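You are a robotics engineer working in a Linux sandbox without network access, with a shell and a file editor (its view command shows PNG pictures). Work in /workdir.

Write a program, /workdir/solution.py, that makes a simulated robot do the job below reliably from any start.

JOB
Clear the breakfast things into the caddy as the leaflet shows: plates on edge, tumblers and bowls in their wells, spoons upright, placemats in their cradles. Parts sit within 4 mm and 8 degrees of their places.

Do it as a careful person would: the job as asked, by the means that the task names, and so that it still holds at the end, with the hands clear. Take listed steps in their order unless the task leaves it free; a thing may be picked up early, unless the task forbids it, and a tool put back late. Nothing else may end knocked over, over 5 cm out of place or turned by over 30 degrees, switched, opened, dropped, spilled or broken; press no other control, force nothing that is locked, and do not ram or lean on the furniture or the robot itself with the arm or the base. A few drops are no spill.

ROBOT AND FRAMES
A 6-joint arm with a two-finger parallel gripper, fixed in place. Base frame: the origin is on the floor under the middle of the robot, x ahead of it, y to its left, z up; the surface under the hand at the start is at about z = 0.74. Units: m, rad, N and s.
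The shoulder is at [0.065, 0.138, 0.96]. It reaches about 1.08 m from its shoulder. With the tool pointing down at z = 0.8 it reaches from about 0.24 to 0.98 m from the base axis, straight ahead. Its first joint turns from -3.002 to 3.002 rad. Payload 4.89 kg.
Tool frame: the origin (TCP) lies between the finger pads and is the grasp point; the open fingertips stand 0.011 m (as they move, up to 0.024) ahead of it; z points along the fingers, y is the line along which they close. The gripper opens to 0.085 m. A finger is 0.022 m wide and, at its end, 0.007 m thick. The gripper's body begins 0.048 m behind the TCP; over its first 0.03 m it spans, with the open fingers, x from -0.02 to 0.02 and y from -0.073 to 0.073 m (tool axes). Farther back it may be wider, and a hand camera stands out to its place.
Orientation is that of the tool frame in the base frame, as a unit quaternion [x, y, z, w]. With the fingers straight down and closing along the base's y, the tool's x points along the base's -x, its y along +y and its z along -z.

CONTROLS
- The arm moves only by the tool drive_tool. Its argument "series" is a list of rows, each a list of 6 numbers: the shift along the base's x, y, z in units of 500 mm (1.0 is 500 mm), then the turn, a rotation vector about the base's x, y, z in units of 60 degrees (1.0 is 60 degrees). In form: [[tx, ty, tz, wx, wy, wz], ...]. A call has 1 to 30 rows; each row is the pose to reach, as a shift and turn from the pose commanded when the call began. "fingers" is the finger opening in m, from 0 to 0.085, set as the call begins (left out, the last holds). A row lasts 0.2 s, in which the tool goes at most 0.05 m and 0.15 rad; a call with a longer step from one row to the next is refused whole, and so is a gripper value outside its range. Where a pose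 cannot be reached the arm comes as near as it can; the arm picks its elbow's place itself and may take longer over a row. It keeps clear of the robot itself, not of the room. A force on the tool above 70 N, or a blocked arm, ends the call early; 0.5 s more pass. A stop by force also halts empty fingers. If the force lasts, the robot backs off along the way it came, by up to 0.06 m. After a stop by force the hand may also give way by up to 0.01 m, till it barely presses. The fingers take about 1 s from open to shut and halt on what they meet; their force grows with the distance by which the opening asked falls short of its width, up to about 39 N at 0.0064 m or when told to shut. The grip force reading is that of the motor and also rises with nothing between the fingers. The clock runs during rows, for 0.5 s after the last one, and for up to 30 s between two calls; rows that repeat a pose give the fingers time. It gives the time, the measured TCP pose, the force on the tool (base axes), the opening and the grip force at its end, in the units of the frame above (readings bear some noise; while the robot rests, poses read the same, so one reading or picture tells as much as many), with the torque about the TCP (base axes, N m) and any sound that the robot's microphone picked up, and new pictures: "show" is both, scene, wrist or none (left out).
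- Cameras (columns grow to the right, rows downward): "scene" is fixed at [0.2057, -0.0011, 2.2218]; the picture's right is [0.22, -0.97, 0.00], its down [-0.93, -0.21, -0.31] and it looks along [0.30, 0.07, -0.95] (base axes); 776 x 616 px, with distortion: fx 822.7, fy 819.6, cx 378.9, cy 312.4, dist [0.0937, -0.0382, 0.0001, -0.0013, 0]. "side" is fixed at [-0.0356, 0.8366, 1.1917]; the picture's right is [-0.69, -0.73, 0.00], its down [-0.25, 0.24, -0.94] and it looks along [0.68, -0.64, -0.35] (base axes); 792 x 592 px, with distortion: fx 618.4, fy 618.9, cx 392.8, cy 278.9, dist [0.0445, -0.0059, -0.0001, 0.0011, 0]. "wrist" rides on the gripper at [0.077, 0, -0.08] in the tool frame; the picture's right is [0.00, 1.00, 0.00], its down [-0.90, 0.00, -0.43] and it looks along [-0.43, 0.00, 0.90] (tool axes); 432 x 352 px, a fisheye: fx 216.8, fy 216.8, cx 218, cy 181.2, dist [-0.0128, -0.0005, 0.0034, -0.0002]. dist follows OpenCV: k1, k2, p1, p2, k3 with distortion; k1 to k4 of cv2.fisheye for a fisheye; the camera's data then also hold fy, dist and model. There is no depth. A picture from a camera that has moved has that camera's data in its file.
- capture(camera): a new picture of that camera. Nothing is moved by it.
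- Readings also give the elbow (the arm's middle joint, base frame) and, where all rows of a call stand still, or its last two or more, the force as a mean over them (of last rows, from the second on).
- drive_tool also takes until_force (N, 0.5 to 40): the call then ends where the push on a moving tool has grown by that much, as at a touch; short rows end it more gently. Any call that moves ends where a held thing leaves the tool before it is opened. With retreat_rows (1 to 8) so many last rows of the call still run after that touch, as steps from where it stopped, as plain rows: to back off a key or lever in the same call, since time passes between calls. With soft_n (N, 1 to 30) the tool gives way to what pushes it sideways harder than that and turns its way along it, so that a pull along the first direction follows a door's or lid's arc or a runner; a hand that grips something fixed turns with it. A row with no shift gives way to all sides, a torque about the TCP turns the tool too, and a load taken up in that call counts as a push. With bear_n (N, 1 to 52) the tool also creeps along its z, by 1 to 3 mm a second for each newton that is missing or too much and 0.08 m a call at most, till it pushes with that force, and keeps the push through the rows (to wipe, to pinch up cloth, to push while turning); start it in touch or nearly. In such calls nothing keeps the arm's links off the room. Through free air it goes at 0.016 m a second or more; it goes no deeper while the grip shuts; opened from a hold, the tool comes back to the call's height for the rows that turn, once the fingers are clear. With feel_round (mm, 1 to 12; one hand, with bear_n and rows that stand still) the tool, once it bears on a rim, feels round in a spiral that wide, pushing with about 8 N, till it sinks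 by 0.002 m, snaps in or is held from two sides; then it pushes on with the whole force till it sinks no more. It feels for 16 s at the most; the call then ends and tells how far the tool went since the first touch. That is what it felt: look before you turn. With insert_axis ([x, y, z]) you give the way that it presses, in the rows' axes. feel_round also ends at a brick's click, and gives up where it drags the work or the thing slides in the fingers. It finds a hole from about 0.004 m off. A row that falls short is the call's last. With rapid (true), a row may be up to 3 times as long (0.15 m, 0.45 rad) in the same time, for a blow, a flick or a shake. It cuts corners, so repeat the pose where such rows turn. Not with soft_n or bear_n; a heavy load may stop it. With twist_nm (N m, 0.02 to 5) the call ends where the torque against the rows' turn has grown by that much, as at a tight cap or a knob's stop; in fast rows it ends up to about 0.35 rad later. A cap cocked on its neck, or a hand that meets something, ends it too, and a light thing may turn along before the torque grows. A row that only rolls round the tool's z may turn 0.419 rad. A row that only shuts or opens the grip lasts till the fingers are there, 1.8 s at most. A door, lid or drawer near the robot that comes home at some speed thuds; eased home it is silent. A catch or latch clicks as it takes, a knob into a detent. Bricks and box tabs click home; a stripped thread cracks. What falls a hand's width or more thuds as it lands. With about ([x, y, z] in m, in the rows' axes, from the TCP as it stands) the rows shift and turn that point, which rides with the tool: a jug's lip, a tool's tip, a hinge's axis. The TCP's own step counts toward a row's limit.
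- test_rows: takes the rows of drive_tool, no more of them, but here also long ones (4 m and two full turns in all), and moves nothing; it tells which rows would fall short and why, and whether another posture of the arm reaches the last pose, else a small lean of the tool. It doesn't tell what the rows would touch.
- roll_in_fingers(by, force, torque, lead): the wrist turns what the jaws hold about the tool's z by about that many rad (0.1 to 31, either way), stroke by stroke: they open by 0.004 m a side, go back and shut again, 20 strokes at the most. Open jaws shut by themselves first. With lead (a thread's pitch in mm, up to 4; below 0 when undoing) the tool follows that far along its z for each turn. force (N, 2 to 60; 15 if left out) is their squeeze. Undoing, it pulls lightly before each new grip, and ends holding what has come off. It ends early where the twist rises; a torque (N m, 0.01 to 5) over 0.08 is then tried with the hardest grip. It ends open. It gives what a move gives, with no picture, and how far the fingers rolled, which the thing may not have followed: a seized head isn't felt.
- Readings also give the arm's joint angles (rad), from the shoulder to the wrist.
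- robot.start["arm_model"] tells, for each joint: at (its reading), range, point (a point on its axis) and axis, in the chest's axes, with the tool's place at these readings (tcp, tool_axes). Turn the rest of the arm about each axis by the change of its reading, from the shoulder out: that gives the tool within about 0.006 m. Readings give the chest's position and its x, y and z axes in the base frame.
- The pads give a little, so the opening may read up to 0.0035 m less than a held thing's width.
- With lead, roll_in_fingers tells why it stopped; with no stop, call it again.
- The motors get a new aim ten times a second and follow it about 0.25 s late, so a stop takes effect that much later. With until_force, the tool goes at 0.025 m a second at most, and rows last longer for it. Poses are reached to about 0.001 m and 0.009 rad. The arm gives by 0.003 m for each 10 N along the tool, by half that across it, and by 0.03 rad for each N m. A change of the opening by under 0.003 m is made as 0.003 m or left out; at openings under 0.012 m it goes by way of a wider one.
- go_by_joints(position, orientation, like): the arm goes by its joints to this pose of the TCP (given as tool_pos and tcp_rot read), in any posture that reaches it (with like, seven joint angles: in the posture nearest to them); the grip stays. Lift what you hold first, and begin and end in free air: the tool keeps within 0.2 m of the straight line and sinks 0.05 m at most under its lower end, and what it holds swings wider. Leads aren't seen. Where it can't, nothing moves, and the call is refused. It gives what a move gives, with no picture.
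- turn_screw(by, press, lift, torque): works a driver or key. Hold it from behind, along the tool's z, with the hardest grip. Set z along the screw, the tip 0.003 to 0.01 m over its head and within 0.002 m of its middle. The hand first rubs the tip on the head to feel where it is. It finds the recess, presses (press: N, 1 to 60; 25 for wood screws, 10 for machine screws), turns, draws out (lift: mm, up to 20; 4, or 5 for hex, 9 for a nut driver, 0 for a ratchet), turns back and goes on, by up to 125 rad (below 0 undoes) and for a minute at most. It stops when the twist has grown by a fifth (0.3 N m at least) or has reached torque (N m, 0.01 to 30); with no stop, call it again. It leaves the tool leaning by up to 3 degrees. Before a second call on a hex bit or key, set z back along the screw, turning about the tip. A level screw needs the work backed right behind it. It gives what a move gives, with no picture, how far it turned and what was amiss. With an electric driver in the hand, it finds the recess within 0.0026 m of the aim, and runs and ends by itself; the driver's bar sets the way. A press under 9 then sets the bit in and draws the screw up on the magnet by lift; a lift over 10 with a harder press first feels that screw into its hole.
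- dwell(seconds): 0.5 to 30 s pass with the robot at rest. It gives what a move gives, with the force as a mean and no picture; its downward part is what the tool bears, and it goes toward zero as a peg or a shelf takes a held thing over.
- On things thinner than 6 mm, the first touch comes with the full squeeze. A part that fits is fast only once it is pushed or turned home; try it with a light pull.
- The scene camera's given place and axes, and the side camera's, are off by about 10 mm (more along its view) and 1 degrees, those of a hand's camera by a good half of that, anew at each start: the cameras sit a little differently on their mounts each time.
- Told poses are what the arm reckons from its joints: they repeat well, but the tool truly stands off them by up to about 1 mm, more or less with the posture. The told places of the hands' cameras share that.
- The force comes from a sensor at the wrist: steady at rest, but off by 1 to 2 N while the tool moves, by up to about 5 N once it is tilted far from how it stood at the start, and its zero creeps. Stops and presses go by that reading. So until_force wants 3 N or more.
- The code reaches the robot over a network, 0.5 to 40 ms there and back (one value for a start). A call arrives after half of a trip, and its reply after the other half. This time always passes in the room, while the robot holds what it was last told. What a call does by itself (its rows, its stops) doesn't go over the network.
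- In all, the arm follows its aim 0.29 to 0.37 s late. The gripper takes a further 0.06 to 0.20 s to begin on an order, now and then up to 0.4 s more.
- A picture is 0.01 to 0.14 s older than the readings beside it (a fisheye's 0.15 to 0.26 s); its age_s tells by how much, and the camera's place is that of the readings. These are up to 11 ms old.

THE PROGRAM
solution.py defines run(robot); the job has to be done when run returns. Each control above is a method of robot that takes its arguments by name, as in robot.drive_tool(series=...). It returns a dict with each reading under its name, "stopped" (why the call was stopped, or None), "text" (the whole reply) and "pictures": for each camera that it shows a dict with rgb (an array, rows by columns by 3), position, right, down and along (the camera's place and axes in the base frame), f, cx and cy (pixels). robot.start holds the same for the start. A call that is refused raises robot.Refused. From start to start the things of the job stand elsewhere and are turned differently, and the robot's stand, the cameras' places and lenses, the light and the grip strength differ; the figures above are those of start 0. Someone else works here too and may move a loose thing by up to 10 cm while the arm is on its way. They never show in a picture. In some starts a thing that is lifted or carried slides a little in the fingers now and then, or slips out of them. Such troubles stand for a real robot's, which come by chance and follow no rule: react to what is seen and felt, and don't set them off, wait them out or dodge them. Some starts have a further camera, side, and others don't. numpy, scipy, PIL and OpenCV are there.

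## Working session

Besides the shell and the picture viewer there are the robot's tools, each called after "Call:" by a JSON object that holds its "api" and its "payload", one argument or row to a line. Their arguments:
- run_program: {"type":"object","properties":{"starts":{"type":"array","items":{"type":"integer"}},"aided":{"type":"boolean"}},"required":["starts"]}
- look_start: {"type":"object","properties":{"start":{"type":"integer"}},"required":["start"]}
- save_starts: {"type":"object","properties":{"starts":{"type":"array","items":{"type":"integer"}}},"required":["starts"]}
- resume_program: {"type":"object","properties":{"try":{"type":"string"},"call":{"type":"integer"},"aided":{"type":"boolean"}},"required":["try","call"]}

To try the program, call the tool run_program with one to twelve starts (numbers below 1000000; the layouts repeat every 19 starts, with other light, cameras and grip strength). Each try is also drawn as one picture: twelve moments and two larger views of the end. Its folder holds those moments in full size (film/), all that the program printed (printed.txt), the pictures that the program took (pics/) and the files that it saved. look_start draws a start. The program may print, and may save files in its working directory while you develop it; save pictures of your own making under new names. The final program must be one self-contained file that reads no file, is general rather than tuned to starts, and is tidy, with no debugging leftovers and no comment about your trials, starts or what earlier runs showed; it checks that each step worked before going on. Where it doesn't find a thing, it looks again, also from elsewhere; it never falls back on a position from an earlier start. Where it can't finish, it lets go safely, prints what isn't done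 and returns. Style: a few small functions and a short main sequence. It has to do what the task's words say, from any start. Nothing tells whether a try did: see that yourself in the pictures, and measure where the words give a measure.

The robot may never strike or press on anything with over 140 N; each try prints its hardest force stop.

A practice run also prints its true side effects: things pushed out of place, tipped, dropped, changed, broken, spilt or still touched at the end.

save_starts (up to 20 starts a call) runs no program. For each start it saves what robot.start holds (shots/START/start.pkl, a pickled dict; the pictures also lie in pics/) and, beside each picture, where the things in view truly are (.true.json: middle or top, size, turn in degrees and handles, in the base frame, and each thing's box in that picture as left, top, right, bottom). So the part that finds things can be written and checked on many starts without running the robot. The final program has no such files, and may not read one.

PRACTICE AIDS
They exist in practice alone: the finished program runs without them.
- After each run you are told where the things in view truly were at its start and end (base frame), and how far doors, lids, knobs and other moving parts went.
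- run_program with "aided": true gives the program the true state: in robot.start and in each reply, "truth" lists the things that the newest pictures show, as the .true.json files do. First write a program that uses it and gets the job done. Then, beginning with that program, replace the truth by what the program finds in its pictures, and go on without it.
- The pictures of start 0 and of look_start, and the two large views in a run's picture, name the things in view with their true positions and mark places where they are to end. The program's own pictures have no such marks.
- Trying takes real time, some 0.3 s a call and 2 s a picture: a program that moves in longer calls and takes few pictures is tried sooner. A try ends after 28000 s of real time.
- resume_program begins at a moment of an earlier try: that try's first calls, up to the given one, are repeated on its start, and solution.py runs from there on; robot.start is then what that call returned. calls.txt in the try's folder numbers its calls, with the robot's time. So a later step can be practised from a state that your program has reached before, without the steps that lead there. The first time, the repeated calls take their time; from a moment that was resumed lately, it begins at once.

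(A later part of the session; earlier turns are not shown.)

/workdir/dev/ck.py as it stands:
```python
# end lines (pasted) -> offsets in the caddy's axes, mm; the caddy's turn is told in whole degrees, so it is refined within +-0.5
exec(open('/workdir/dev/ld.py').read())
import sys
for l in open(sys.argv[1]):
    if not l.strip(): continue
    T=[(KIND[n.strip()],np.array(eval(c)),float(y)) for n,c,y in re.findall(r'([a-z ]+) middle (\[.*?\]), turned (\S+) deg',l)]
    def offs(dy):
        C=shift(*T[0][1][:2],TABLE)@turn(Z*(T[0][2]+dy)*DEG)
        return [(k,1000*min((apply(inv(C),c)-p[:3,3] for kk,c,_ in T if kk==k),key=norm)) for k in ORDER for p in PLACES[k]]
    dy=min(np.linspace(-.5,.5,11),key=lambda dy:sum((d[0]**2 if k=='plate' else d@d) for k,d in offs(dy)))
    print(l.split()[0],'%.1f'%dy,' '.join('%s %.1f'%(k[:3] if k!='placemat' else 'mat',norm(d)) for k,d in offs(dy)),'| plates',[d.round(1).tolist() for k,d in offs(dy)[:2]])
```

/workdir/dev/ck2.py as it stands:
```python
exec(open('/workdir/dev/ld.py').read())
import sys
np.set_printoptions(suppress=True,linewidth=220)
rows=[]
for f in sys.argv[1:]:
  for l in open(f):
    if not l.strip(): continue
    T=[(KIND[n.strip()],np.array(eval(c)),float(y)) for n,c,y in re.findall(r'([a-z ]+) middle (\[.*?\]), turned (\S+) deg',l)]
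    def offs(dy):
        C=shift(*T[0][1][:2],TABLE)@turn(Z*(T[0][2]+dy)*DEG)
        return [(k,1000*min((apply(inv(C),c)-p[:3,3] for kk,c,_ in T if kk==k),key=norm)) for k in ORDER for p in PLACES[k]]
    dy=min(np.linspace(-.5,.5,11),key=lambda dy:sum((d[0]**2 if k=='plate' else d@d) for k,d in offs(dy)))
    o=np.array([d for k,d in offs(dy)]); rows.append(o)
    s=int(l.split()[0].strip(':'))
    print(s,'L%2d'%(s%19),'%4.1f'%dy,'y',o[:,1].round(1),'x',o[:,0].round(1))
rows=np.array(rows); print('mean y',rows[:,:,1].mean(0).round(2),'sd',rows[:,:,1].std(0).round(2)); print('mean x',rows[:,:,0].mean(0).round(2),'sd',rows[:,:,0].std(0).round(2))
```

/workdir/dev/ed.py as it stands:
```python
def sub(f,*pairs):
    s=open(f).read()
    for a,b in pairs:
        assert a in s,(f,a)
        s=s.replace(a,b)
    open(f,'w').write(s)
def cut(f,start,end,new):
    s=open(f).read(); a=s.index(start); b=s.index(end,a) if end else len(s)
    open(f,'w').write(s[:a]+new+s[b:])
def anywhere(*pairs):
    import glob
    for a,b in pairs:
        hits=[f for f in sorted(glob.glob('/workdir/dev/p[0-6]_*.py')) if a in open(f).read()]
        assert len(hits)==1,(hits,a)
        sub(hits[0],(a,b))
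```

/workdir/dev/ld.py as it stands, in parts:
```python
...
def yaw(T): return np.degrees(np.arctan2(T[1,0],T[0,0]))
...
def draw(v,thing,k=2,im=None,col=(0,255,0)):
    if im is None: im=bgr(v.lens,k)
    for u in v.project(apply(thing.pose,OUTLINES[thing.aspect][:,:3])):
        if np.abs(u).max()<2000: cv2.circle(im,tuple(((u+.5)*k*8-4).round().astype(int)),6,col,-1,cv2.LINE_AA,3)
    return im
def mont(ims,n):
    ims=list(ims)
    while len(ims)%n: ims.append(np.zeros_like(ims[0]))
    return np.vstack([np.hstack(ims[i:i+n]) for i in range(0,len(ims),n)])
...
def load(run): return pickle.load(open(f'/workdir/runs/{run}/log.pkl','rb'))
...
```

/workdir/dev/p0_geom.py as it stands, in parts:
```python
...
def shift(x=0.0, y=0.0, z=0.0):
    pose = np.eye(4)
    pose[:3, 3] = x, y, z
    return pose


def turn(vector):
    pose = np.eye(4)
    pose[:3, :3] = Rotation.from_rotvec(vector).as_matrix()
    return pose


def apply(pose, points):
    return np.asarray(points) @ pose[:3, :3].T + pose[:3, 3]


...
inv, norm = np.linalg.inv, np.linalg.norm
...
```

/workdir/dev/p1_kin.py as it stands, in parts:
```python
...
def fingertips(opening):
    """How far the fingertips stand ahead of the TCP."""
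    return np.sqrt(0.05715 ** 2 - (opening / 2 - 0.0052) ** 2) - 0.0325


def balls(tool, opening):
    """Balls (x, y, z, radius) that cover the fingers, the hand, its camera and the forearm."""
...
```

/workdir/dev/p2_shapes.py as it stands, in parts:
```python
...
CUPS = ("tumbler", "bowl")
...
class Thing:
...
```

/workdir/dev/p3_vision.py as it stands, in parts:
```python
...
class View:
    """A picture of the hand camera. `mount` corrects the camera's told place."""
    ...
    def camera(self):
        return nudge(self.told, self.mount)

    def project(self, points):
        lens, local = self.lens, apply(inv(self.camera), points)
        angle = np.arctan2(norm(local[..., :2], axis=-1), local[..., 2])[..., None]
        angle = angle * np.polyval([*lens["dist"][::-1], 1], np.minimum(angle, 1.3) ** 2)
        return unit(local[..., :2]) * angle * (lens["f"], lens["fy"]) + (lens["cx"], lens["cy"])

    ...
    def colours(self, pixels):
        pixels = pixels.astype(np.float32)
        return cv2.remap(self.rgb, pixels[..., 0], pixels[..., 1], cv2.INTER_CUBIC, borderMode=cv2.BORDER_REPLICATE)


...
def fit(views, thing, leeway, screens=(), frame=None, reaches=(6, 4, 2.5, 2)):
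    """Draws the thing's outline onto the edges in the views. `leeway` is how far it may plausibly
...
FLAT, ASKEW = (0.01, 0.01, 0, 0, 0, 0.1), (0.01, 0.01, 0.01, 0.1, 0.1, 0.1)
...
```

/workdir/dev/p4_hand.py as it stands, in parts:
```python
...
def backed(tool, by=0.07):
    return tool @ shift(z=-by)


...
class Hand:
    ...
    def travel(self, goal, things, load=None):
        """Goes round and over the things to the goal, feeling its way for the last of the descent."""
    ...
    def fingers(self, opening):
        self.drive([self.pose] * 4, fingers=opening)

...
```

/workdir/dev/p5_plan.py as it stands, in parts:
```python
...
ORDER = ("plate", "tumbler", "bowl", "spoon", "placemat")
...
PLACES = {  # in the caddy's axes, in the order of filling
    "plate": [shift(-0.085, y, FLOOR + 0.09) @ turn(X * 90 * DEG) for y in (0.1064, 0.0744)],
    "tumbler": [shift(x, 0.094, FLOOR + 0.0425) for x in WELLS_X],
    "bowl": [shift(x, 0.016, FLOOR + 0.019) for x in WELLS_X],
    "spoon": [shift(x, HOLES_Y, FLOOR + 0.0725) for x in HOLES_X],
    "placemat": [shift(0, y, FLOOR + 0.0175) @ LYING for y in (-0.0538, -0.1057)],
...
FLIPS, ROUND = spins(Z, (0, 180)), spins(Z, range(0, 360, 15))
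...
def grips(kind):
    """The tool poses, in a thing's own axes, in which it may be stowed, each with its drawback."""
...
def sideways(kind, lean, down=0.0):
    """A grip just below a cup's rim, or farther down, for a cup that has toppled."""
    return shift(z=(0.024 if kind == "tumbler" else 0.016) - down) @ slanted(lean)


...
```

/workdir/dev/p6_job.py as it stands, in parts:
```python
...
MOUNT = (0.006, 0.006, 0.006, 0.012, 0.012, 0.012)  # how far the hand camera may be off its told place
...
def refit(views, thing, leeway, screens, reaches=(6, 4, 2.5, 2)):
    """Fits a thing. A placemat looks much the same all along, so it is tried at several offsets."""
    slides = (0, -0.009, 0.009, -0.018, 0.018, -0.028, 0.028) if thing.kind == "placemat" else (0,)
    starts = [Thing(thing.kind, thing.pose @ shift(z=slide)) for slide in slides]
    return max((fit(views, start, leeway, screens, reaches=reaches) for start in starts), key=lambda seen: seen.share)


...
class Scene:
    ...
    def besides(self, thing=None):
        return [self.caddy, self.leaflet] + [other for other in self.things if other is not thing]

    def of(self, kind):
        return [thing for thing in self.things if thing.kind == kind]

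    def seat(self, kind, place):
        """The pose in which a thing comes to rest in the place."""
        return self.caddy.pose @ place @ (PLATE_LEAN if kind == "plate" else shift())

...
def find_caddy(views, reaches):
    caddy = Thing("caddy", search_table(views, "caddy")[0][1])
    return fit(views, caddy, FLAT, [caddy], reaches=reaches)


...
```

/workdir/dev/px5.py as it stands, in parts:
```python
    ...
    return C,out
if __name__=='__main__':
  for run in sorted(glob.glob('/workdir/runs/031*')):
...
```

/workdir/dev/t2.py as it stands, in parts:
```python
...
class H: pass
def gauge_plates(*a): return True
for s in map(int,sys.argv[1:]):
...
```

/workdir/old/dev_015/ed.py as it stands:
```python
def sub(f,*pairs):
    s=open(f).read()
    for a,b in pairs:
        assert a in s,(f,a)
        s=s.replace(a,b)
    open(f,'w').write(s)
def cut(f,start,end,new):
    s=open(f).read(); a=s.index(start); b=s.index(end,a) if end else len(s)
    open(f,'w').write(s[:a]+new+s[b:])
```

```bash
cd /workdir; awk '{d=$2-p; p=$2; printf "%s:%s%s ", $1, ($3=="capture"?"C":""), ($3=="capture"?"":sprintf("%.1f",d)); if(NR%25==0) printf "\n[%s] ", $2}' runs/042_start146/calls.txt | tail -16
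```

```text
[794.4] 326:6.7 327:1.9 328:0.0 329:3.3 330:0.1 331:3.5 332:0.0 333:4.2 334:0.0 335:5.1 336:0.1 337:1.1 338:0.0 339:3.0 340:3.3 341:1.9 342:1.4 343:0.0 344:1.1 345:4.4 346:1.9 347:1.2 348:0.0 349:4.8 350:0.0 
[843.4] 351:1.1 352:6.4 353:1.8 354:2.1 355:0.0 356:5.5 357:5.9 358:3.5 359:1.4 360:0.0 361:1.4 362:4.4 363:1.8 364:2.3 365:1.2 366:0.0 367:3.8 368:0.0 369:1.2 370:6.6 371:2.9 372:1.6 373:2.0 374:0.1 375:1.5 
[901.9] 376:1.6 377:3.4 378:1.4 379:0.1 380:1.2 381:4.5 382:2.0 383:1.3 384:0.0 385:8.1 386:2.8 387:0.1 388:1.1 389:6.6 390:2.7 391:1.8 392:2.0 393:0.1 394:1.5 395:4.1 396:1.3 397:1.8 398:3.4 399:2.7 400:2.0 
[959.5] 401:1.8 402:1.9 403:0.0 404:4.0 405:0.1 406:6.1 407:6.4 408:2.6 409:1.4 410:0.1 411:1.3 412:4.4 413:1.8 414:1.9 415:1.2 416:0.0 417:4.0 418:0.0 419:1.2 420:6.6 421:2.8 422:1.7 423:2.0 424:0.1 425:1.5 
[1014.4] 426:2.6 427:3.4 428:1.4 429:0.1 430:1.2 431:4.5 432:1.8 433:1.2 434:0.1 435:8.3 436:4.2 437:0.1 438:1.2 439:6.6 440:2.8 441:1.6 442:2.1 443:0.0 444:1.5 445:4.1 446:1.3 447:1.8 448:3.5 449:2.0 450:4.0 
[1075.8] 451:1.9 452:2.0 453:0.0 454:4.1 455:0.0 456:1.5 457:4.3 458:2.7 459:2.0 460:0.0 461:1.3 462:4.4 463:2.0 464:1.3 465:0.0 466:7.3 467:6.4 468:3.9 469:0.0 470:1.1 471:6.7 472:1.1 473:1.8 474:2.1 475:0.0 
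[1133.7] 476:1.7 477:4.5 478:2.7 479:1.6 480:0.0 481:1.3 482:4.4 483:2.1 484:1.2 485:0.0 486:6.3 487:6.0 488:1.5 489:0.0 490:1.1 491:6.7 492:1.5 493:1.7 494:2.0 495:0.0 496:7.0 497:2.8 498:2.1 499:0.0 500:3.3 
[1195.2] 501:0.0 502:3.6 503:0.0 504:4.1 505:0.1 506:6.3 507:0.0 508:1.2 509:0.0 510:7.0 511:4.2 512:5.4 513:1.5 514:0.0 515:1.1 516:2.4 517:1.4 518:1.5 519:4.2 520:3.4 521:0.0 522:3.4 523:0.0 524:3.5 525:0.1 
[1249.6] 526:4.1 527:0.0 528:5.7 529:0.1 530:1.1 531:0.0 532:13.9 533:3.7 534:3.1 535:1.5 536:2.6 537:6.8 538:2.2 539:0.0 540:3.4 541:0.0 542:3.6 543:0.0 544:4.1 545:0.0 546:5.8 547:0.0 548:1.2 549:0.0 550:13.8 
[1326.3] 551:3.8 552:3.0 553:1.5 554:2.6 555:6.7 556:2.3 557:0.0 558:3.3 559:0.1 560:3.5 561:0.0 562:4.2 563:0.0 564:5.7 565:0.0 566:1.2 567:0.0 568:14.2 569:3.7 570:3.1 571:1.5 572:2.6 573:6.8 574:2.2 575:0.0 
[1398.3] 576:3.4 577:0.0 578:3.6 579:0.0 580:4.1 581:0.1 582:5.7 583:0.0 584:1.1 585:0.0 586:13.5 587:3.7 588:3.2 589:1.5 590:2.6 591:6.7 592:2.5 593:0.0 594:3.3 595:0.0 596:3.6 597:0.0 598:4.1 599:0.0 600:6.3 
[1467.3] 601:0.0 602:1.2 603:0.0 604:13.3 605:3.8 606:3.0 607:1.5 608:2.6 609:6.7 610:2.3 611:0.0 612:3.3 613:0.0 614:3.6 615:0.0 616:4.1 617:0.1 618:5.6 619:0.1 620:1.1 621:0.0 622:13.7 623:3.7 624:3.1 625:1.4 
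[1541.5] 626:2.7 627:6.7 628:2.3 629:0.0 630:3.3 631:0.1 632:3.5 633:0.0 634:4.1 635:0.1 636:5.7 637:0.0 638:1.1 639:0.1 640:6.9 641:4.3 642:5.7 643:1.4 644:0.0 645:1.1 646:4.4 647:1.9 648:1.2 649:0.0 650:11.0 
[1609.1] 651:6.6 652:2.0 653:1.5 654:10.8 655:6.2 656:6.7 657:2.6 658:3.5 659:1.8 660:4.8 661:3.6 662:0.0 663:3.4 664:0.0 665:3.5 666:0.1 667:4.1 668:0.0 669:5.6 670:0.1 671:1.1 672:0.0 673:23.9 674:3.8 675:4.8 
[1709.6] 676:1.4 677:0.1 678:1.0 679:4.5 680:1.8 681:1.3 682:0.0 683:8.2 684:1.0 685:4.0 686:0.1 687:1.0 688:6.5 689:1.8 690:2.0 691:0.1 692:6.8 693:1.4 694:0.0 695:3.3 696:0.1 697:3.5 698:0.0 699:4.1 700:0.1 
[1763.7] 701:6.5 702:0.0 703:1.1 704:0.0 705:2.1 706:2.8 
```

```bash
cd /workdir; cat > solution.py <<'EOF'
def run(robot):
    print(robot.start["text"])
    for c in ("wrist","side","scene"):
        r=robot.capture(camera=c)
EOF
```

```text
(no output)
```

Call:
{"api": "resume_program", "payload": {
  "try": "042_start146",
  "call": 534
}}

```text
start 146: the program ran to its end; ended at 1279 s after 3 calls; force stops 0; side effects: none; picture: runs/044_start146/film.png
truly, at the start (base frame, m): clearing caddy middle [0.758, 0.07, 0.784], turned -90.0 degrees; breakfast plate middle [0.681, 0.365, 0.75], turned -5.0 degrees; steel curry bowl middle [0.958, 0.169, 0.759], turned 167.0 degrees; steel tumbler middle [0.838, 0.352, 0.782], turned -114.0 degrees; breakfast spoon middle [0.95, 0.364, 0.746], turned 123.0 degrees; rolled placemat middle [0.831, 0.529, 0.757], turned 12.0 degrees; breakfast plate middle [0.675, -0.235, 0.75], turned -20.0 degrees; steel curry bowl middle [0.841, -0.213, 0.759], turned -91.0 degrees; steel tumbler middle [0.846, -0.325, 0.782], turned -91.0 degrees; breakfast spoon middle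 [0.949, -0.204, 0.746], turned -84.0 degrees; rolled placemat middle [0.769, -0.406, 0.757], turned -2.0 degrees
truly, at the end (base frame, m): clearing caddy middle [0.791, 0.099, 0.784], turned -91.0 degrees; breakfast plate middle [0.901, 0.184, 0.841], turned -92.0 degrees; steel curry bowl middle [0.958, 0.169, 0.759], turned 167.0 degrees; steel tumbler middle [0.838, 0.352, 0.782], turned -114.0 degrees; breakfast spoon middle [0.95, 0.364, 0.746], turned 123.0 degrees; rolled placemat middle [0.831, 0.529, 0.757], turned 12.0 degrees; breakfast plate middle [0.743, 0.037, 0.785], turned 48.0 degrees; steel curry bowl middle [0.841, -0.213, 0.759], turned -91.0 degrees; steel tumbler middle [0.846, -0.325, 0.782], turned -91.0 degrees; breakfast spoon middle [0.949, -0.204, 0.746], turned -84.0 degrees; rolled placemat middle [0.769, -0.406, 0.757], turned -2.0 degrees; leaflet middle [1.1, -0.105, 0.873], turned -93.0 degrees
time_s: 1278.5
tool_pos: [0.8723, 0.0989, 0.897]
tcp_rot: [-0.557, 0.777, 0.279, 0.084]
force: [-0.6, 1.5, 0.2]
wrist_torque: [-0.25, -0.1, 0.01]
width: 0.0851
grasp_force: 0.0
joint angles: [-0.19, 1.023, 0.0, 0.681, 1.381, 1.066, -1.518]
elbow: [0.4181, -0.0621, 1.1809]
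joints allow a turn about the tool's z of: [4.538, -1.396]
chest position: [-0.0001, -0.0002, 0.96]
chest axes: [[1.0, 0.0, 0.0], [0.0, 1.0, 0.0], [0.0, 0.0, 1.0]]
```

```bash
cd /workdir; cp old/solution_041.py solution.py; cd dev; (OMP_NUM_THREADS=1 ROUTE=1 timeout 560 python3 t2.py 0 1 2 3 4 5 6 7 8 9 > /tmp/b1.txt 2>&1 &  OMP_NUM_THREADS=1 ROUTE=1 timeout 560 python3 t2.py 10 11 12 13 14 15 16 17 18 > /tmp/b2.txt 2>&1; wait); cat /tmp/b1.txt /tmp/b2.txt
```

```text
Traceback (most recent call last):
  File "/workdir/dev/t2.py", line 26, in <module>
    if fill(hand,sc,kind,pl,1): break
       ~~~~^^^^^^^^^^^^^^^^^^^
  File "<string>", line 335, in fill
  File "<string>", line 165, in check_rack
AttributeError: 'H' object has no attribute 'tour'
Traceback (most recent call last):
  File "/workdir/dev/t2.py", line 26, in <module>
    if fill(hand,sc,kind,pl,1): break
       ~~~~^^^^^^^^^^^^^^^^^^^
  File "<string>", line 335, in fill
  File "<string>", line 165, in check_rack
AttributeError: 'H' object has no attribute 'tour'
```

```bash
cd /workdir/dev; sed -i 's/^def gauge_plates(\*a): return True/def check_rack(*a): return True/' t2.py; cat > all2.sh <<'EOF'
#!/bin/bash
cd /workdir/dev
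(OMP_NUM_THREADS=1 ROUTE=1 timeout 560 python3 t2.py 0 1 2 3 4 5 6 7 8 9 > /tmp/b1.txt 2>&1 &  OMP_NUM_THREADS=1 ROUTE=1 timeout 560 python3 t2.py 10 11 12 13 14 15 16 17 18 > /tmp/b2.txt 2>&1; wait); cat /tmp/b1.txt /tmp/b2.txt
EOF
chmod +x all2.sh; ./all2.sh | tee plan041.txt
```

```text
0:  | pl[l22] pl[l22] tu[l0] tu[l0] bo[l24] bo[l0] sp[l-39 r0 s0] Fsp[l20 r0 s0] sp[l-39 r0 s0] ma[l15 g44/5] ma[l0 g45/5]  32s
1:  | pl[l22] pl[l22] tu[l0] tu[l0] bo[l0] bo[l0] Fsp[l0 r0 s0] sp[l-39 r0 s0] sp[l-39 r0 s0] ma[l15 g44/5] ma[l0 g45/5]  36s
2:  | pl[l22] pl[l22] tu[l0] tu[l0] bo[l0] bo[l0] sp[l-39 r0 s0] Fsp[l0 r0 s0] sp[l-39 r0 s0] ma[l15 g44/5] ma[l0 g45/5]  37s
3:  Fsp[l-21 r21 s0] | pl[l22] pl[l22] tu[l0] tu[l0] bo[l0] bo[l0] sp[l-39 r0 s0] Fsp[l0 r-10 s0] sp[l-39 r0 s0] ma[l15 g44/5] ma[l15 g44/5]  40s
4:  Fsp[l20 r-9 s0] | pl[l22] pl[l22] tu[l15] tu[l0] bo[l12] bo[l0] sp[l-39 r0 s0] sp[l-39 r0 s0] ma[l15 g44/5] ma[l0 g45/5]  33s
5:  | pl[l22] pl[l22] tu[l0] tu[l0] bo[l0] bo[l0] sp[l-39 r0 s0] sp[l-39 r0 s0] ma[l15 g44/5] ma[l0 g45/5]  29s
6:  | pl[l22] pl[l22] tu[l30] tu[l0] bo[l0] bo[l0] Fsp[l0 r0 s0] sp[l-39 r0 s0] Fsp[l0 r0 s0] sp[l-39 r0 s0] ma[l15 g44/5] ma[l0 g45/5]  38s
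7:  | pl[l22] pl[l22] tu[l0] tu[l0] bo[l0] bo[l0] Fsp[l-19 r0 s0] sp[l-39 r0 s0] sp[l-39 r0 s0] ma[l15 g44/5] ma[l0 g45/5]  37s
8:  | pl[l22] pl[l22] tu[l0] tu[l0] bo[l0] bo[l0] sp[l-39 r0 s0] sp[l-39 r0 s0] ma[l15 g44/5] ma[l0 g45/5]  30s
9:  | pl[l22] pl[l22] tu[l0] tu[l0] bo[l0] bo[l0] sp[l-39 r0 s0] sp[l-39 r0 s0 g3/20] ma[l15 g44/5] ma[l0 g45/5]  29s
10:  | pl[l22] pl[l22] tu[l15] tu[l0] bo[l0] bo[l0] sp[l-39 r0 s0] sp[l-39 r0 s0] ma[l15 g44/5] ma[l0 g45/5]  29s
11:  | pl[l22] pl[l22] tu[l0] tu[l0] bo[l0] bo[l0] Fsp[l0 r10 s0] sp[l-39 r0 s0] sp[l-39 r0 s0] ma[l15 g44/5] ma[l0 g45/5]  38s
12:  | pl[l22] pl[l22] tu[l0] tu[l0] bo[l0] bo[l0] Fsp[l0 r0 s0] sp[l-39 r0 s0] Fsp[l0 r0 s0] sp[l-39 r0 s0] ma[l15 g44/5] ma[l0 g45/5]  41s
13:  Fbo[l12 g2/18] | pl[l22] pl[l22] tu[l0] tu[l0] bo[l0] bo[l0] Fsp[l-52 r0 s14] sp[l-39 r0 s0] Fsp[l0 r10 s0] sp[l-39 r0 s0] ma[l15 g44/5] ma[l15 g44/5]  50s
14:  | pl[l22] pl[l22] tu[l15] tu[l0] bo[l0] bo[l0] Fsp[l0 r0 s0] sp[l-39 r0 s0] Fsp[l0 r0 s0] sp[l-39 r0 s0] ma[l15 g44/5] ma[l0 g45/5]  43s
15:  | pl[l22] pl[l22] tu[l0] tu[l0] bo[l0] bo[l0] Fsp[l0 r0 s0] sp[l-39 r0 s0] Fsp[l0 r10 s0] sp[l-39 r0 s0] ma[l15 g44/5] ma[l0 g45/5]  42s
16:  | pl[l22] pl[l22] tu[l0] tu[l0] bo[l0] bo[l0] Fsp[l0 r0 s0] sp[l-39 r0 s0] sp[l-39 r0 s0] ma[l15 g44/5] ma[l0 g45/5]  38s
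17:  | pl[l22] pl[l22] tu[l0] tu[l0] bo[l0] bo[l0] Fsp[l0 r0 s0] sp[l-39 r0 s0] Fsp[l0 r0 s0] sp[l-39 r0 s0] ma[l15 g44/5] ma[l0 g45/5]  50s
18:  | pl[l22] pl[l22] tu[l0] tu[l0] bo[l0] bo[l0] Fsp[l0 r0 s0] sp[l-39 r0 s0] sp[l-39 r0 s0] ma[l15 g44/5] ma[l0 g45/5]  36s
```

```bash
cd /workdir/dev; cat > ov.py <<'EOF'
exec(open('ld.py').read())
import sys
def pr(cam,P):
    R=np.array([cam['right'],cam['down'],cam['along']]); L=(P-cam['position'])@R.T
    K=np.array([[cam['f'],0,cam['cx']],[0,cam['fy'],cam['cy']],[0,0,1]])
    return cv2.projectPoints(L,np.zeros(3),np.zeros(3),K,np.array(cam['dist']))[0][:,0],cam['f']/L[:,2]
import glob
ims=[]
for run,T,op in (('043_start146',shift(0.9566,0.1715,0.7903)@turn(Rotation.from_quat([0.529,0.842,-0.058,0.086]).as_rotvec()),.085),('044_start146',shift(0.8723, 0.0989, 0.897)@turn(Rotation.from_quat([-0.557, 0.777, 0.279, 0.084]).as_rotvec()),.085)):
    fs=sorted(glob.glob(f'../runs/{run}/pics/*side.png')); f=fs[-2] if run.startswith('043') else fs[-1]
    cam=json.load(open(f.replace('.png','.json'))); im=cv2.imread(f); B=balls(T,op); u,k=pr(cam,B[:,:3])
    c=pr(cam,apply(T,[[0,0,-.06]]))[0][0].astype(int); K=6;r=70
    im=(255*(im/255)**.55).astype(np.uint8)
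    im=cv2.resize(im[c[1]-r:c[1]+r,c[0]-r:c[0]+r],None,fx=K,fy=K,interpolation=cv2.INTER_CUBIC)
    for p,kk,b in zip(u,k,B): cv2.circle(im,tuple(((p-c+r+.5)*K).astype(int)),int(b[3]*kk*K),(0,255,0),1,cv2.LINE_AA)
    ims.append(im)
cv2.imwrite('../v/ov.png',np.hstack(ims))
EOF
python3 ov.py
```

```text
(no output)
```

View /workdir/v/ov.png

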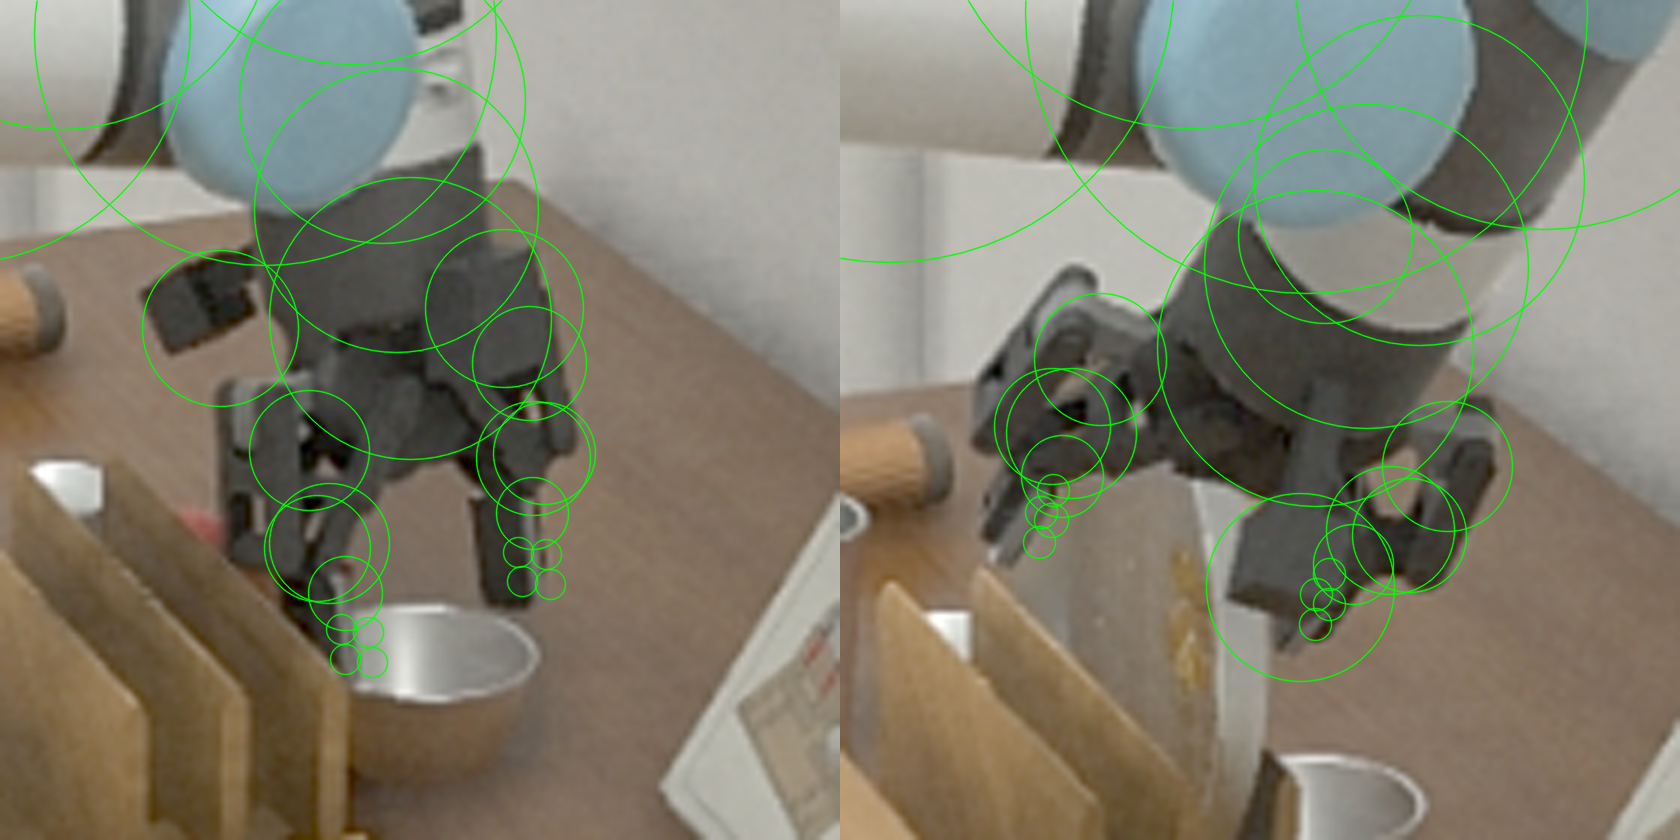

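```bash
cd /workdir/dev; python3 - <<'EOF'
from ed import *
anywhere(("""        hand += [(0, s * (pad + 0.004), tip - 0.028, 0.012), (0, s * (pad + 0.014), tip - 0.046, 0.017),
                 (0, s * (0.047 + 0.17 * pad), -0.045 - 0.5 * pad, 0.019), (0, s * (0.025 + 0.6 * pad), -0.035, 0.019)]
""","""        hand += [(0, s * (pad + 0.004), tip - 0.028, 0.012), (0, s * (pad + 0.014), tip - 0.046, 0.017),
                 (0, s * (0.047 + 0.17 * pad), -0.045 - 0.5 * pad, 0.019), (0, s * (0.025 + 0.6 * pad), -0.035, 0.019)]
        hand += [(x, s * y, z, 0.009) for x in (-0.007, 0.007) for y, z in outer_link]
"""),
("""    tip, pad = fingertips(opening), opening / 2
""","""    tip, pad = fingertips(opening), opening / 2
    outer_link = np.linspace((pad + 0.0245, tip - 0.051), (0.055 + 0.16 * pad, -0.063 - 0.56 * pad), 3)
"""),
("""    if kind in CUPS:
        downs = (0, 0.02) if kind == "tumbler" else (0,)
        return grips(kind) + [(sideways(kind, lean * s, down), lean + 2000 * down)
                              for lean, s, down in product(range(45, 121, 15), (-1, 1), downs)]
    if kind != "spoon":
        return [(grip @ flip, drawback) for grip, drawback in grips(kind) for flip in FLIPS]
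""","""    if kind != "spoon":
        downs = {"tumbler": (0, 0.02), "bowl": (0,)}.get(kind, ())
        return ([(grip @ flip, drawback) for grip, drawback in grips(kind) for flip in FLIPS]
                + [(sideways(kind, lean * s, down), lean + 2000 * down)
                   for lean, s, down in product(range(45, 121, 15), (-1, 1), downs)])
"""))
EOF
./all2.sh > plan042.txt; diff <(sed 's/ [0-9]*s$//' plan041.txt) <(sed 's/ [0-9]*s$//' plan042.txt); awk '{printf "%s ", $NF}' plan042.txt
```

```text
14c14
< 13:  Fbo[l12 g2/18] | pl[l22] pl[l22] tu[l0] tu[l0] bo[l0] bo[l0] Fsp[l-52 r0 s14] sp[l-39 r0 s0] Fsp[l0 r10 s0] sp[l-39 r0 s0] ma[l15 g44/5] ma[l15 g44/5] 
---
> 13:  Fbo[l12] | pl[l22] pl[l22] tu[l0] tu[l0] bo[l0] bo[l0] Fsp[l-52 r0 s14] sp[l-39 r0 s0] Fsp[l0 r10 s0] sp[l-39 r0 s0] ma[l15 g44/5] ma[l15 g44/5] 
32s 38s 38s 40s 33s 29s 37s 35s 28s 28s 29s 40s 42s 51s 43s 39s 35s 43s 35s 
```

```bash
cd /workdir/dev; python3 - <<'EOF'
from ed import *
anywhere(("""    hand.travel(backed(thing.pose @ spin @ grip), scene.besides())
    hand.fingers(opening)
""","""    try:
        hand.travel(backed(thing.pose @ spin @ grip), scene.besides())
    except Setback:
        scene.failed.append(thing.pose @ spin @ grip)
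        raise
    hand.fingers(opening)
"""),
("setbacks.count(str(setback)) > 3","setbacks.count(str(setback)) > 5"))
EOF
grep -l "^14[0-9]" *.txt /tmp/*.txt 2>/dev/null; ls -t *.txt | head; cat ../runs/042_start145/printed.txt
```

```text
e042.txt
plan042.txt
plan041.txt
e042.txt
e041.txt
e036.txt
e034.txt
e030.txt
e029.txt
Looking again: the placemat may not be where it was put
```

```bash
cd /workdir/dev; python3 ck2.py e041.txt e042.txt; python3 ck.py e042.txt; grep ^145 e042.txt | tr ';' '\n' | grep -e caddy -e placemat
```

```text
134 L 1  0.3 y [ 3.   2.  -0.3  0.3 -0.3 -0.7 -1.5  1.1  1.8 -1.3] x [-0.4  0.4 -0.   0.2  2.6  1.8  0.5  0.5 -0.3  0.4]
135 L 2  0.3 y [ 3.5  2.5  0.7  0.9  0.7  0.9 -0.3  1.9  0.8  0.7] x [ 0.5  0.7  0.7 -0.1 -0.1 -0.9  0.6 -0.3 -1.2 -0.4]
136 L 3 -0.1 y [ 2.   3.   0.1 -0.4 -0.9 -0.4 -1.5  0.1  0.8 -1.3] x [ 0.9  0.5  0.7 -0.1  0.2 -0.6  0.4  0.4  0.   1.1]
137 L 4  0.0 y [ 2.6  2.6  0.  -1.  -1.   0.  -2.1  0.9 -0.2 -1.3] x [ 1.  -0.   1.5 -0.3  0.5  0.7  0.5  0.5  1.   2. ]
138 L 5 -0.3 y [ 2.2  2.2  0.3 -0.3 -0.7  0.7 -0.7  1.7  0.8 -1.3] x [-0.6  0.6  0.  -0.8  0.4  0.6  0.5  0.5 -0.7 -1.4]
139 L 6 -0.4 y [ 3.5  3.5 -0.6  0.6 -0.6 -0.4 -0.8  0.4 -1.2 -1.3] x [-1.9 -0.2  1.5  0.7  0.7  0.9  0.6 -0.4 -0.6 -0.1]
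140 L 7 -0.5 y [ 2.6  2.4 -0.3 -0.6  0.5  0.3  1.3  0.1  0.6 -0.6] x [-0.8 -1.9  0.9 -1.8 -0.4 -0.  -0.2 -1.  -1.8 -1.5]
141 L 8 -0.5 y [ 3.2  2.9  0.6 -0.  -0.7 -1.3 -0.5 -1.6 -0.3 -0.8] x [ 0.8  1.7  0.  -0.4 -0.9 -1.3 -0.8 -0.6 -2.6  0.4]
142 L 9 -0.3 y [ 3.7  3.7  0.4 -0.3 -0.7 -0.4  0.7  0.   0.7 -0.4] x [ 0.1 -0.4  0.  -0.7 -0.7  0.6  0.7 -0.2  0.5  0. ]
143 L10 -0.1 y [ 3.5  3.4  0.1  1.5  1.1  0.5  0.   1.4  0.8 -0.4] x [ 0.6  1.5  0.7 -0.1  0.1  0.3  0.7  0.8 -0.8  0.5]
144 L11  0.1 y [ 2.8  2.8  0.9 -0.5 -1.1 -0.5 -0.2  1.4  0.8 -0.4] x [-0.7  0.4 -1.6 -1.3  0.  -1.7  1.2  0.2 -0.2 -1.5]
145 L12  0.1 y [ 2.8  3.8 -0.   1.1 -0.1  1.   0.4  1.5 -0.3  1.8] x [-1.1 -0.2 -0.  -0.7  0.1  0.4  0.7 -0.2  1.  -3.8]
146 L13  0.3 y [ 3.   3.   1.7 -0.7 -1.3  0.3 -0.5  1.1  1.8  1.7] x [-0.4  1.4 -1.  -1.8  1.6 -0.2  0.5 -1.5 -1.3 -1.5]
mean y [ 2.96  2.92  0.28  0.05 -0.39 -0.01 -0.42  0.77  0.53 -0.38] sd [0.51 0.54 0.58 0.74 0.71 0.67 0.9  0.93 0.8  1.06]
mean x [-0.15  0.35  0.25 -0.56  0.32  0.04  0.45 -0.11 -0.53 -0.46] sd [0.83 0.91 0.85 0.71 0.89 0.93 0.48 0.63 1.01 1.43]
140 -0.5 pla 2.8 pla 3.2 tum 1.0 tum 1.9 bow 0.7 bow 0.4 spo 1.4 spo 1.1 mat 1.9 mat 1.7 | plates [[-0.8, 2.6, -0.8], [-1.9, 2.4, -0.8]]
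141 -0.5 pla 3.4 pla 3.5 tum 0.7 tum 0.5 bow 1.1 bow 1.9 spo 1.0 spo 1.9 mat 2.7 mat 0.9 | plates [[0.8, 3.2, -0.8], [1.7, 2.9, -0.8]]
142 -0.3 pla 3.8 pla 3.8 tum 0.5 tum 0.8 bow 1.0 bow 0.8 spo 1.1 spo 0.4 mat 0.9 mat 0.5 | plates [[0.1, 3.7, -0.8], [-0.4, 3.7, -0.8]]
143 -0.1 pla 3.6 pla 3.8 tum 0.7 tum 1.6 bow 1.1 bow 0.6 spo 0.7 spo 1.6 mat 1.1 mat 0.7 | plates [[0.6, 3.5, -0.8], [1.5, 3.4, -0.8]]
144 0.1 pla 3.0 pla 3.0 tum 1.9 tum 1.4 bow 1.1 bow 1.8 spo 1.3 spo 1.5 mat 0.9 mat 1.6 | plates [[-0.7, 2.8, -0.8], [0.4, 2.8, -0.8]]
145 0.1 pla 3.1 pla 3.9 tum 0.3 tum 1.3 bow 0.3 bow 1.1 spo 0.9 spo 1.6 mat 1.1 mat 4.2 | plates [[-1.1, 2.8, -0.8], [-0.2, 3.8, -0.8]]
146 0.3 pla 3.2 pla 3.4 tum 2.0 tum 2.0 bow 2.1 bow 0.4 spo 0.8 spo 1.9 mat 2.3 mat 2.4 | plates [[-0.4, 3.0, -0.8], [1.4, 3.0, -0.8]]
145 : clearing caddy middle [0.731, 0.068, 0.784], turned -88.0 degrees
 rolled placemat middle [0.627, 0.068, 0.769], turned -88.0 degrees
 rolled placemat middle [0.677, 0.065, 0.769], turned 93.0 degrees
```

```bash
cd /workdir; python3 - <<'EOF'
import cv2,numpy as np,glob
fs=sorted(glob.glob('runs/042_start145/pics/*wrist.png'))[-16:]
ims=[(255*(cv2.imread(f)/255)**.75).astype(np.uint8) for f in fs]
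for f,im in zip(fs,ims): cv2.putText(im,f[-13:-10],(5,20),0,.7,(0,255,0),2)
cv2.imwrite('v/m145.png',np.vstack([np.hstack(ims[i:i+4]) for i in range(0,16,4)]))
EOF
```

```text
(no output)
```

View /workdir/v/m145.png

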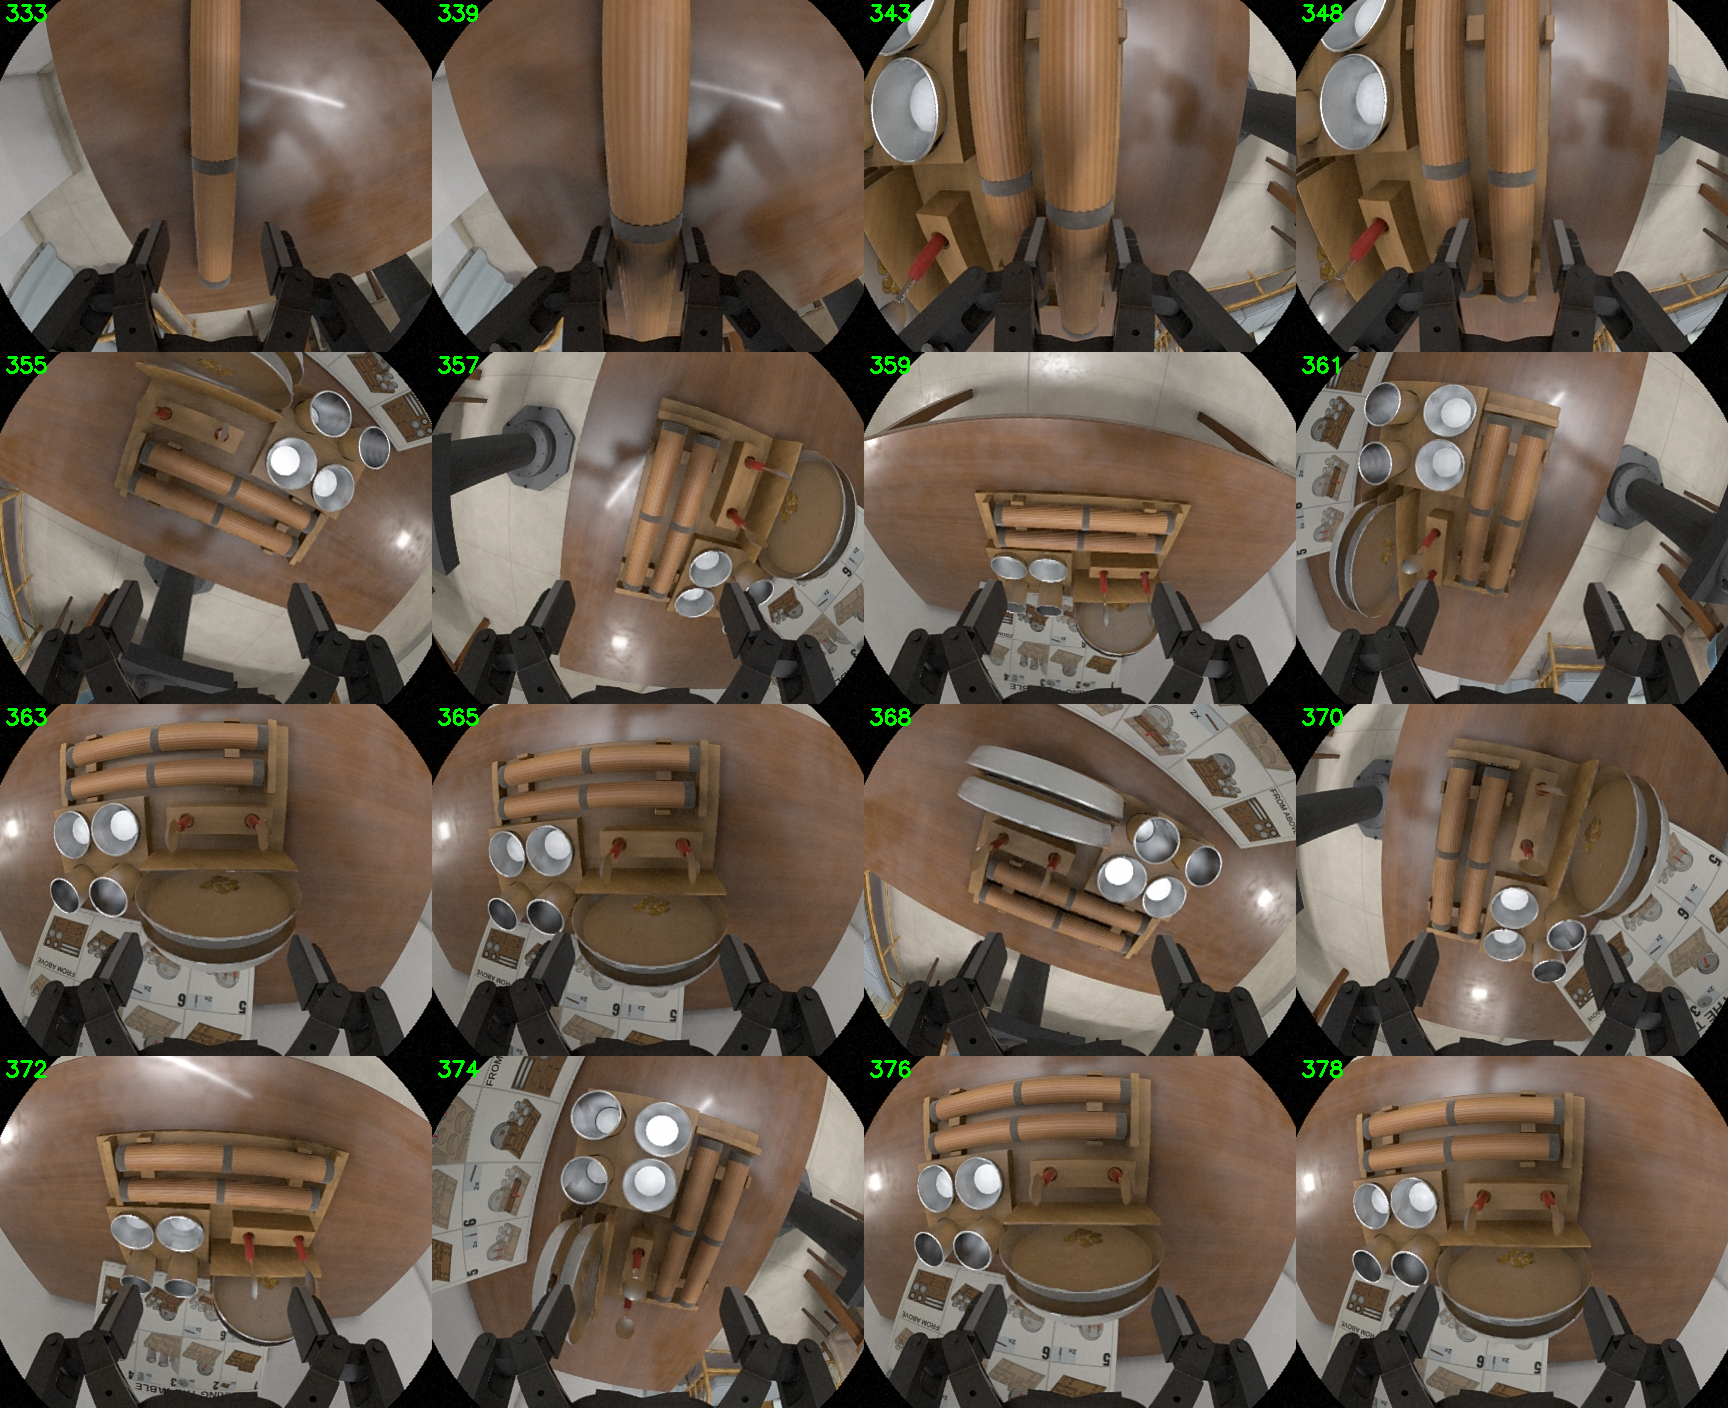

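```bash
cd /workdir/dev; cat sp134.py; cat > m145.py <<'EOF'
exec(open('ld.py').read())
import sys
def pic(f):
    c=json.load(open(f.replace('.png','.json'))); c['rgb']=cv2.imread(f)[:,:,::-1].copy(); return c
fs=sorted(glob.glob('../runs/042_start145/pics/*wrist.png'))
mount=np.zeros(6)
V=[View(pic(f),.085,mount) for f in fs[1:11]]
caddy=find_caddy(V,(4,3))
for seen,reaches in ((V[:6],(4,3)),(V,(8,6,4)),(V,(3,2,1.5))): caddy=fit(seen,caddy,FLAT+MOUNT,[caddy],reaches=reaches)
print(caddy.pose[:3,3]*1000,yaw(caddy.pose),caddy.share,mount*1000)
sc=Scene(caddy,Thing('leaflet',shift(2,0,0)))
sc.things=[Thing(k,sc.seat(k,p)) for k in ORDER for p in PLACES[k]]
ims=[]
for name,sel in (('a',fs[-12:-8]),('b',fs[-6:-2]),('a+',fs[-12:-6]),('b+',fs[-6:]),('rack',fs[-2:])):
    W=[View(pic(f),.085,mount) for f in sel]
    c=fit(W,caddy,FLAT,sc.besides()); print(name,'caddy',1000*apply(inv(caddy.pose),c.pose[:3,3]),yaw(c.pose))
    for t in sc.of('placemat'):
        s=refit(W,t,FLAT,sc.besides(t)); print('   mat',(1000*(s.pose-t.pose)[:3,3]@caddy.pose[:3,:3]).round(1),round(s.share,2),round(s.sight,2))
        print('      each',[ (1000*(refit([w],t,FLAT,sc.besides(t)).pose-t.pose)[:3,3]@caddy.pose[:3,:3]).round(1)[0].item() for w in W])
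        if name=='b+': t.seen=s
W=[View(pic(f),.085,mount) for f in fs[-6:]]
for w in W:
    im=None
    for t in sc.of('placemat'): im=draw(w,t.seen,2,im)
    ims.append(im)
cv2.imwrite('../v/m145b.png',mont(ims,2))
EOF
python3 m145.py
```

```text
exec(open('/workdir/dev/ld.py').read())
import sys
run=sys.argv[1]; C=shift(*map(float,sys.argv[2:4]),TABLE)@turn(Z*float(sys.argv[4])*DEG)
fs=sorted(glob.glob(f'/workdir/runs/{run}/pics/*_wrist.json'))
def V(f,m):
    d=json.load(open(f)); d['rgb']=cv2.imread(f[:-4]+'png')[:,:,::-1]; return View(d,.085,m)
m=np.zeros(6); first=[V(f,m) for f in fs[1:11]]; cad=Thing('caddy',C)
for r in((4,3),(8,6,4),(3,2,1.5)): cad=fit(first,cad,FLAT+MOUNT,[cad],reaches=r)
ims=[]
for x in HOLES_X:
    seat=cad.pose@shift(x,HOLES_Y,FLOOR+.0725)
    for f in fs[-6:]:
        v=V(f,m); c=v.project(apply(seat,[0,0,.05])); k=8
        im=bgr(v.lens,k)
        for s in(-1,1):
            u=v.project(apply(seat,[s*.0135,0,.0515])); cv2.circle(im,tuple(((u+.5)*k).astype(int)),4,(0,255,0),-1)
        im=cv2.copyMakeBorder(im,400,400,400,400,0); cx,cy=((c+.5)*k).astype(int)+400
        ims.append(cv2.resize(im[cy-220:cy+220,cx-220:cx+220],(240,240)))
cv2.imwrite('/workdir/dev/o.png',mont(ims,6))
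[731.31  67.42 740.  ] -87.88673537866426 0.8857193153158704 [  2.58  -3.25  -0.68   3.32  -6.04 -10.59]
a caddy [0.21 0.4  0.  ] -87.95264399796986
   mat [ 3.1 -0.4 -0. ] 0.54 3.95
      each [4.3, 3.1, 3.0, 2.4]
   mat [-4.5  2.1 -0. ] 0.56 4.0
      each [-4.1, -1.6, -5.0, -3.9]
b caddy [0.21 0.12 0.  ] -87.95192939941906
   mat [ 1.  -0.3 -0. ] 0.63 3.97
      each [2.8, 4.0, 2.1, 0.1]
   mat [-4.2  2.1 -0. ] 0.69 3.92
      each [-1.2, -1.2, -2.8, -4.4]
a+ caddy [0.13 0.44 0.  ] -87.98897972636847
   mat [ 2.9 -0.2 -0. ] 0.57 5.95
      each [4.3, 3.1, 3.0, 2.4, 2.3, 2.3]
   mat [-4.1  2.  -0. ] 0.58 6.0
      each [-4.1, -1.6, -5.0, -3.9, -3.4, -3.4]
b+ caddy [0.17 0.12 0.  ] -87.94019544997668
   mat [ 2.7 -0.3 -0. ] 0.63 5.97
      each [2.8, 4.0, 2.1, 0.1, 2.2, 2.8]
   mat [-2.6  2.1 -0. ] 0.64 5.9
      each [-1.2, -1.2, -2.8, -4.4, -3.6, -2.6]
rack caddy [0.1  0.11 0.  ] -87.92263995874457
   mat [ 2.1 -0.4 -0. ] 0.64 2.0
      each [2.2, 2.8]
   mat [-3.1  1.8 -0. ] 0.57 2.0
      each [-3.6, -2.6]
```

```bash
cd /workdir/dev; cat > m146.py <<'EOF'
exec(open('ld.py').read())
import sys
def pic(f):
    c=json.load(open(f.replace('.png','.json'))); c['rgb']=cv2.imread(f)[:,:,::-1].copy(); return c
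def setup(run):
    fs=sorted(glob.glob(f'../runs/{run}/pics/*wrist.png'))
    mount=np.zeros(6)
    V=[View(pic(f),.085,mount) for f in fs[1:11]]
    caddy=find_caddy(V,(4,3))
    for seen,reaches in ((V[:6],(4,3)),(V,(8,6,4)),(V,(3,2,1.5))): caddy=fit(seen,caddy,FLAT+MOUNT,[caddy],reaches=reaches)
    W=[View(pic(f),.085,mount) for f in fs[-6:]]
    caddy=find_caddy(W,(6,4,3,2))
    return mount,caddy,fs
if __name__=='__main__':
    out={}
    for r in sorted(glob.glob('../runs/04[12]_start*')):
        r=r.split('/')[-1]; out[r]=setup(r); out[r]=(out[r][0],out[r][1].pose,out[r][2]); print(r,flush=True)
    pickle.dump(out,open('ends.pkl','wb'))
EOF
time python3 m146.py; cat > m147.py <<'EOF'
__name__='x'
exec(open('m146.py').read())
E=pickle.load(open('ends.pkl','rb'))
rows=[]
for r in list(E)[::3]+['042_start145']:
    mount,C,fs=E[r]
    for f in fs[-6:]:
        v=View(pic(f),.085,mount); p=PLACES['placemat'][1]; T=C@p
        eye=apply(inv(T),v.camera[:3,3]); R=turn(Z*np.arctan2(-eye[1],-eye[0]))
        s=np.arange(-.15,.15,.00025); a=np.linspace(-.5,.5,16)
        P=np.stack([np.broadcast_to(-.0175*np.cos(a)[:,None],(16,len(s))),np.broadcast_to(.0175*np.sin(a)[:,None],(16,len(s))),np.broadcast_to(s,(16,len(s)))],-1)
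        im=v.colours(v.project(apply(T@R,P)))
        im=(255*(im.clip(0,255)/255)**.75).astype(np.uint8)[:,:,::-1].copy()
        for m in (-.14,-.128,-.0045,.0045,.128,.14): im[:4,int(round((m+.15)/.00025))]=(0,255,0)
        rows.append(im)
    rows.append(np.zeros((6,len(s),3),np.uint8))
cv2.imwrite('../v/m147.png',cv2.resize(np.vstack(rows),None,fx=1.4,fy=1.4))
EOF
python3 m147.py
```

```text
041_start134
041_start135
041_start136
041_start137
041_start138
041_start139
042_start140
042_start141
042_start142
042_start143
042_start144
042_start145
042_start146
real	1m17.391s
user	1m18.601s
sys	0m1.455s
```

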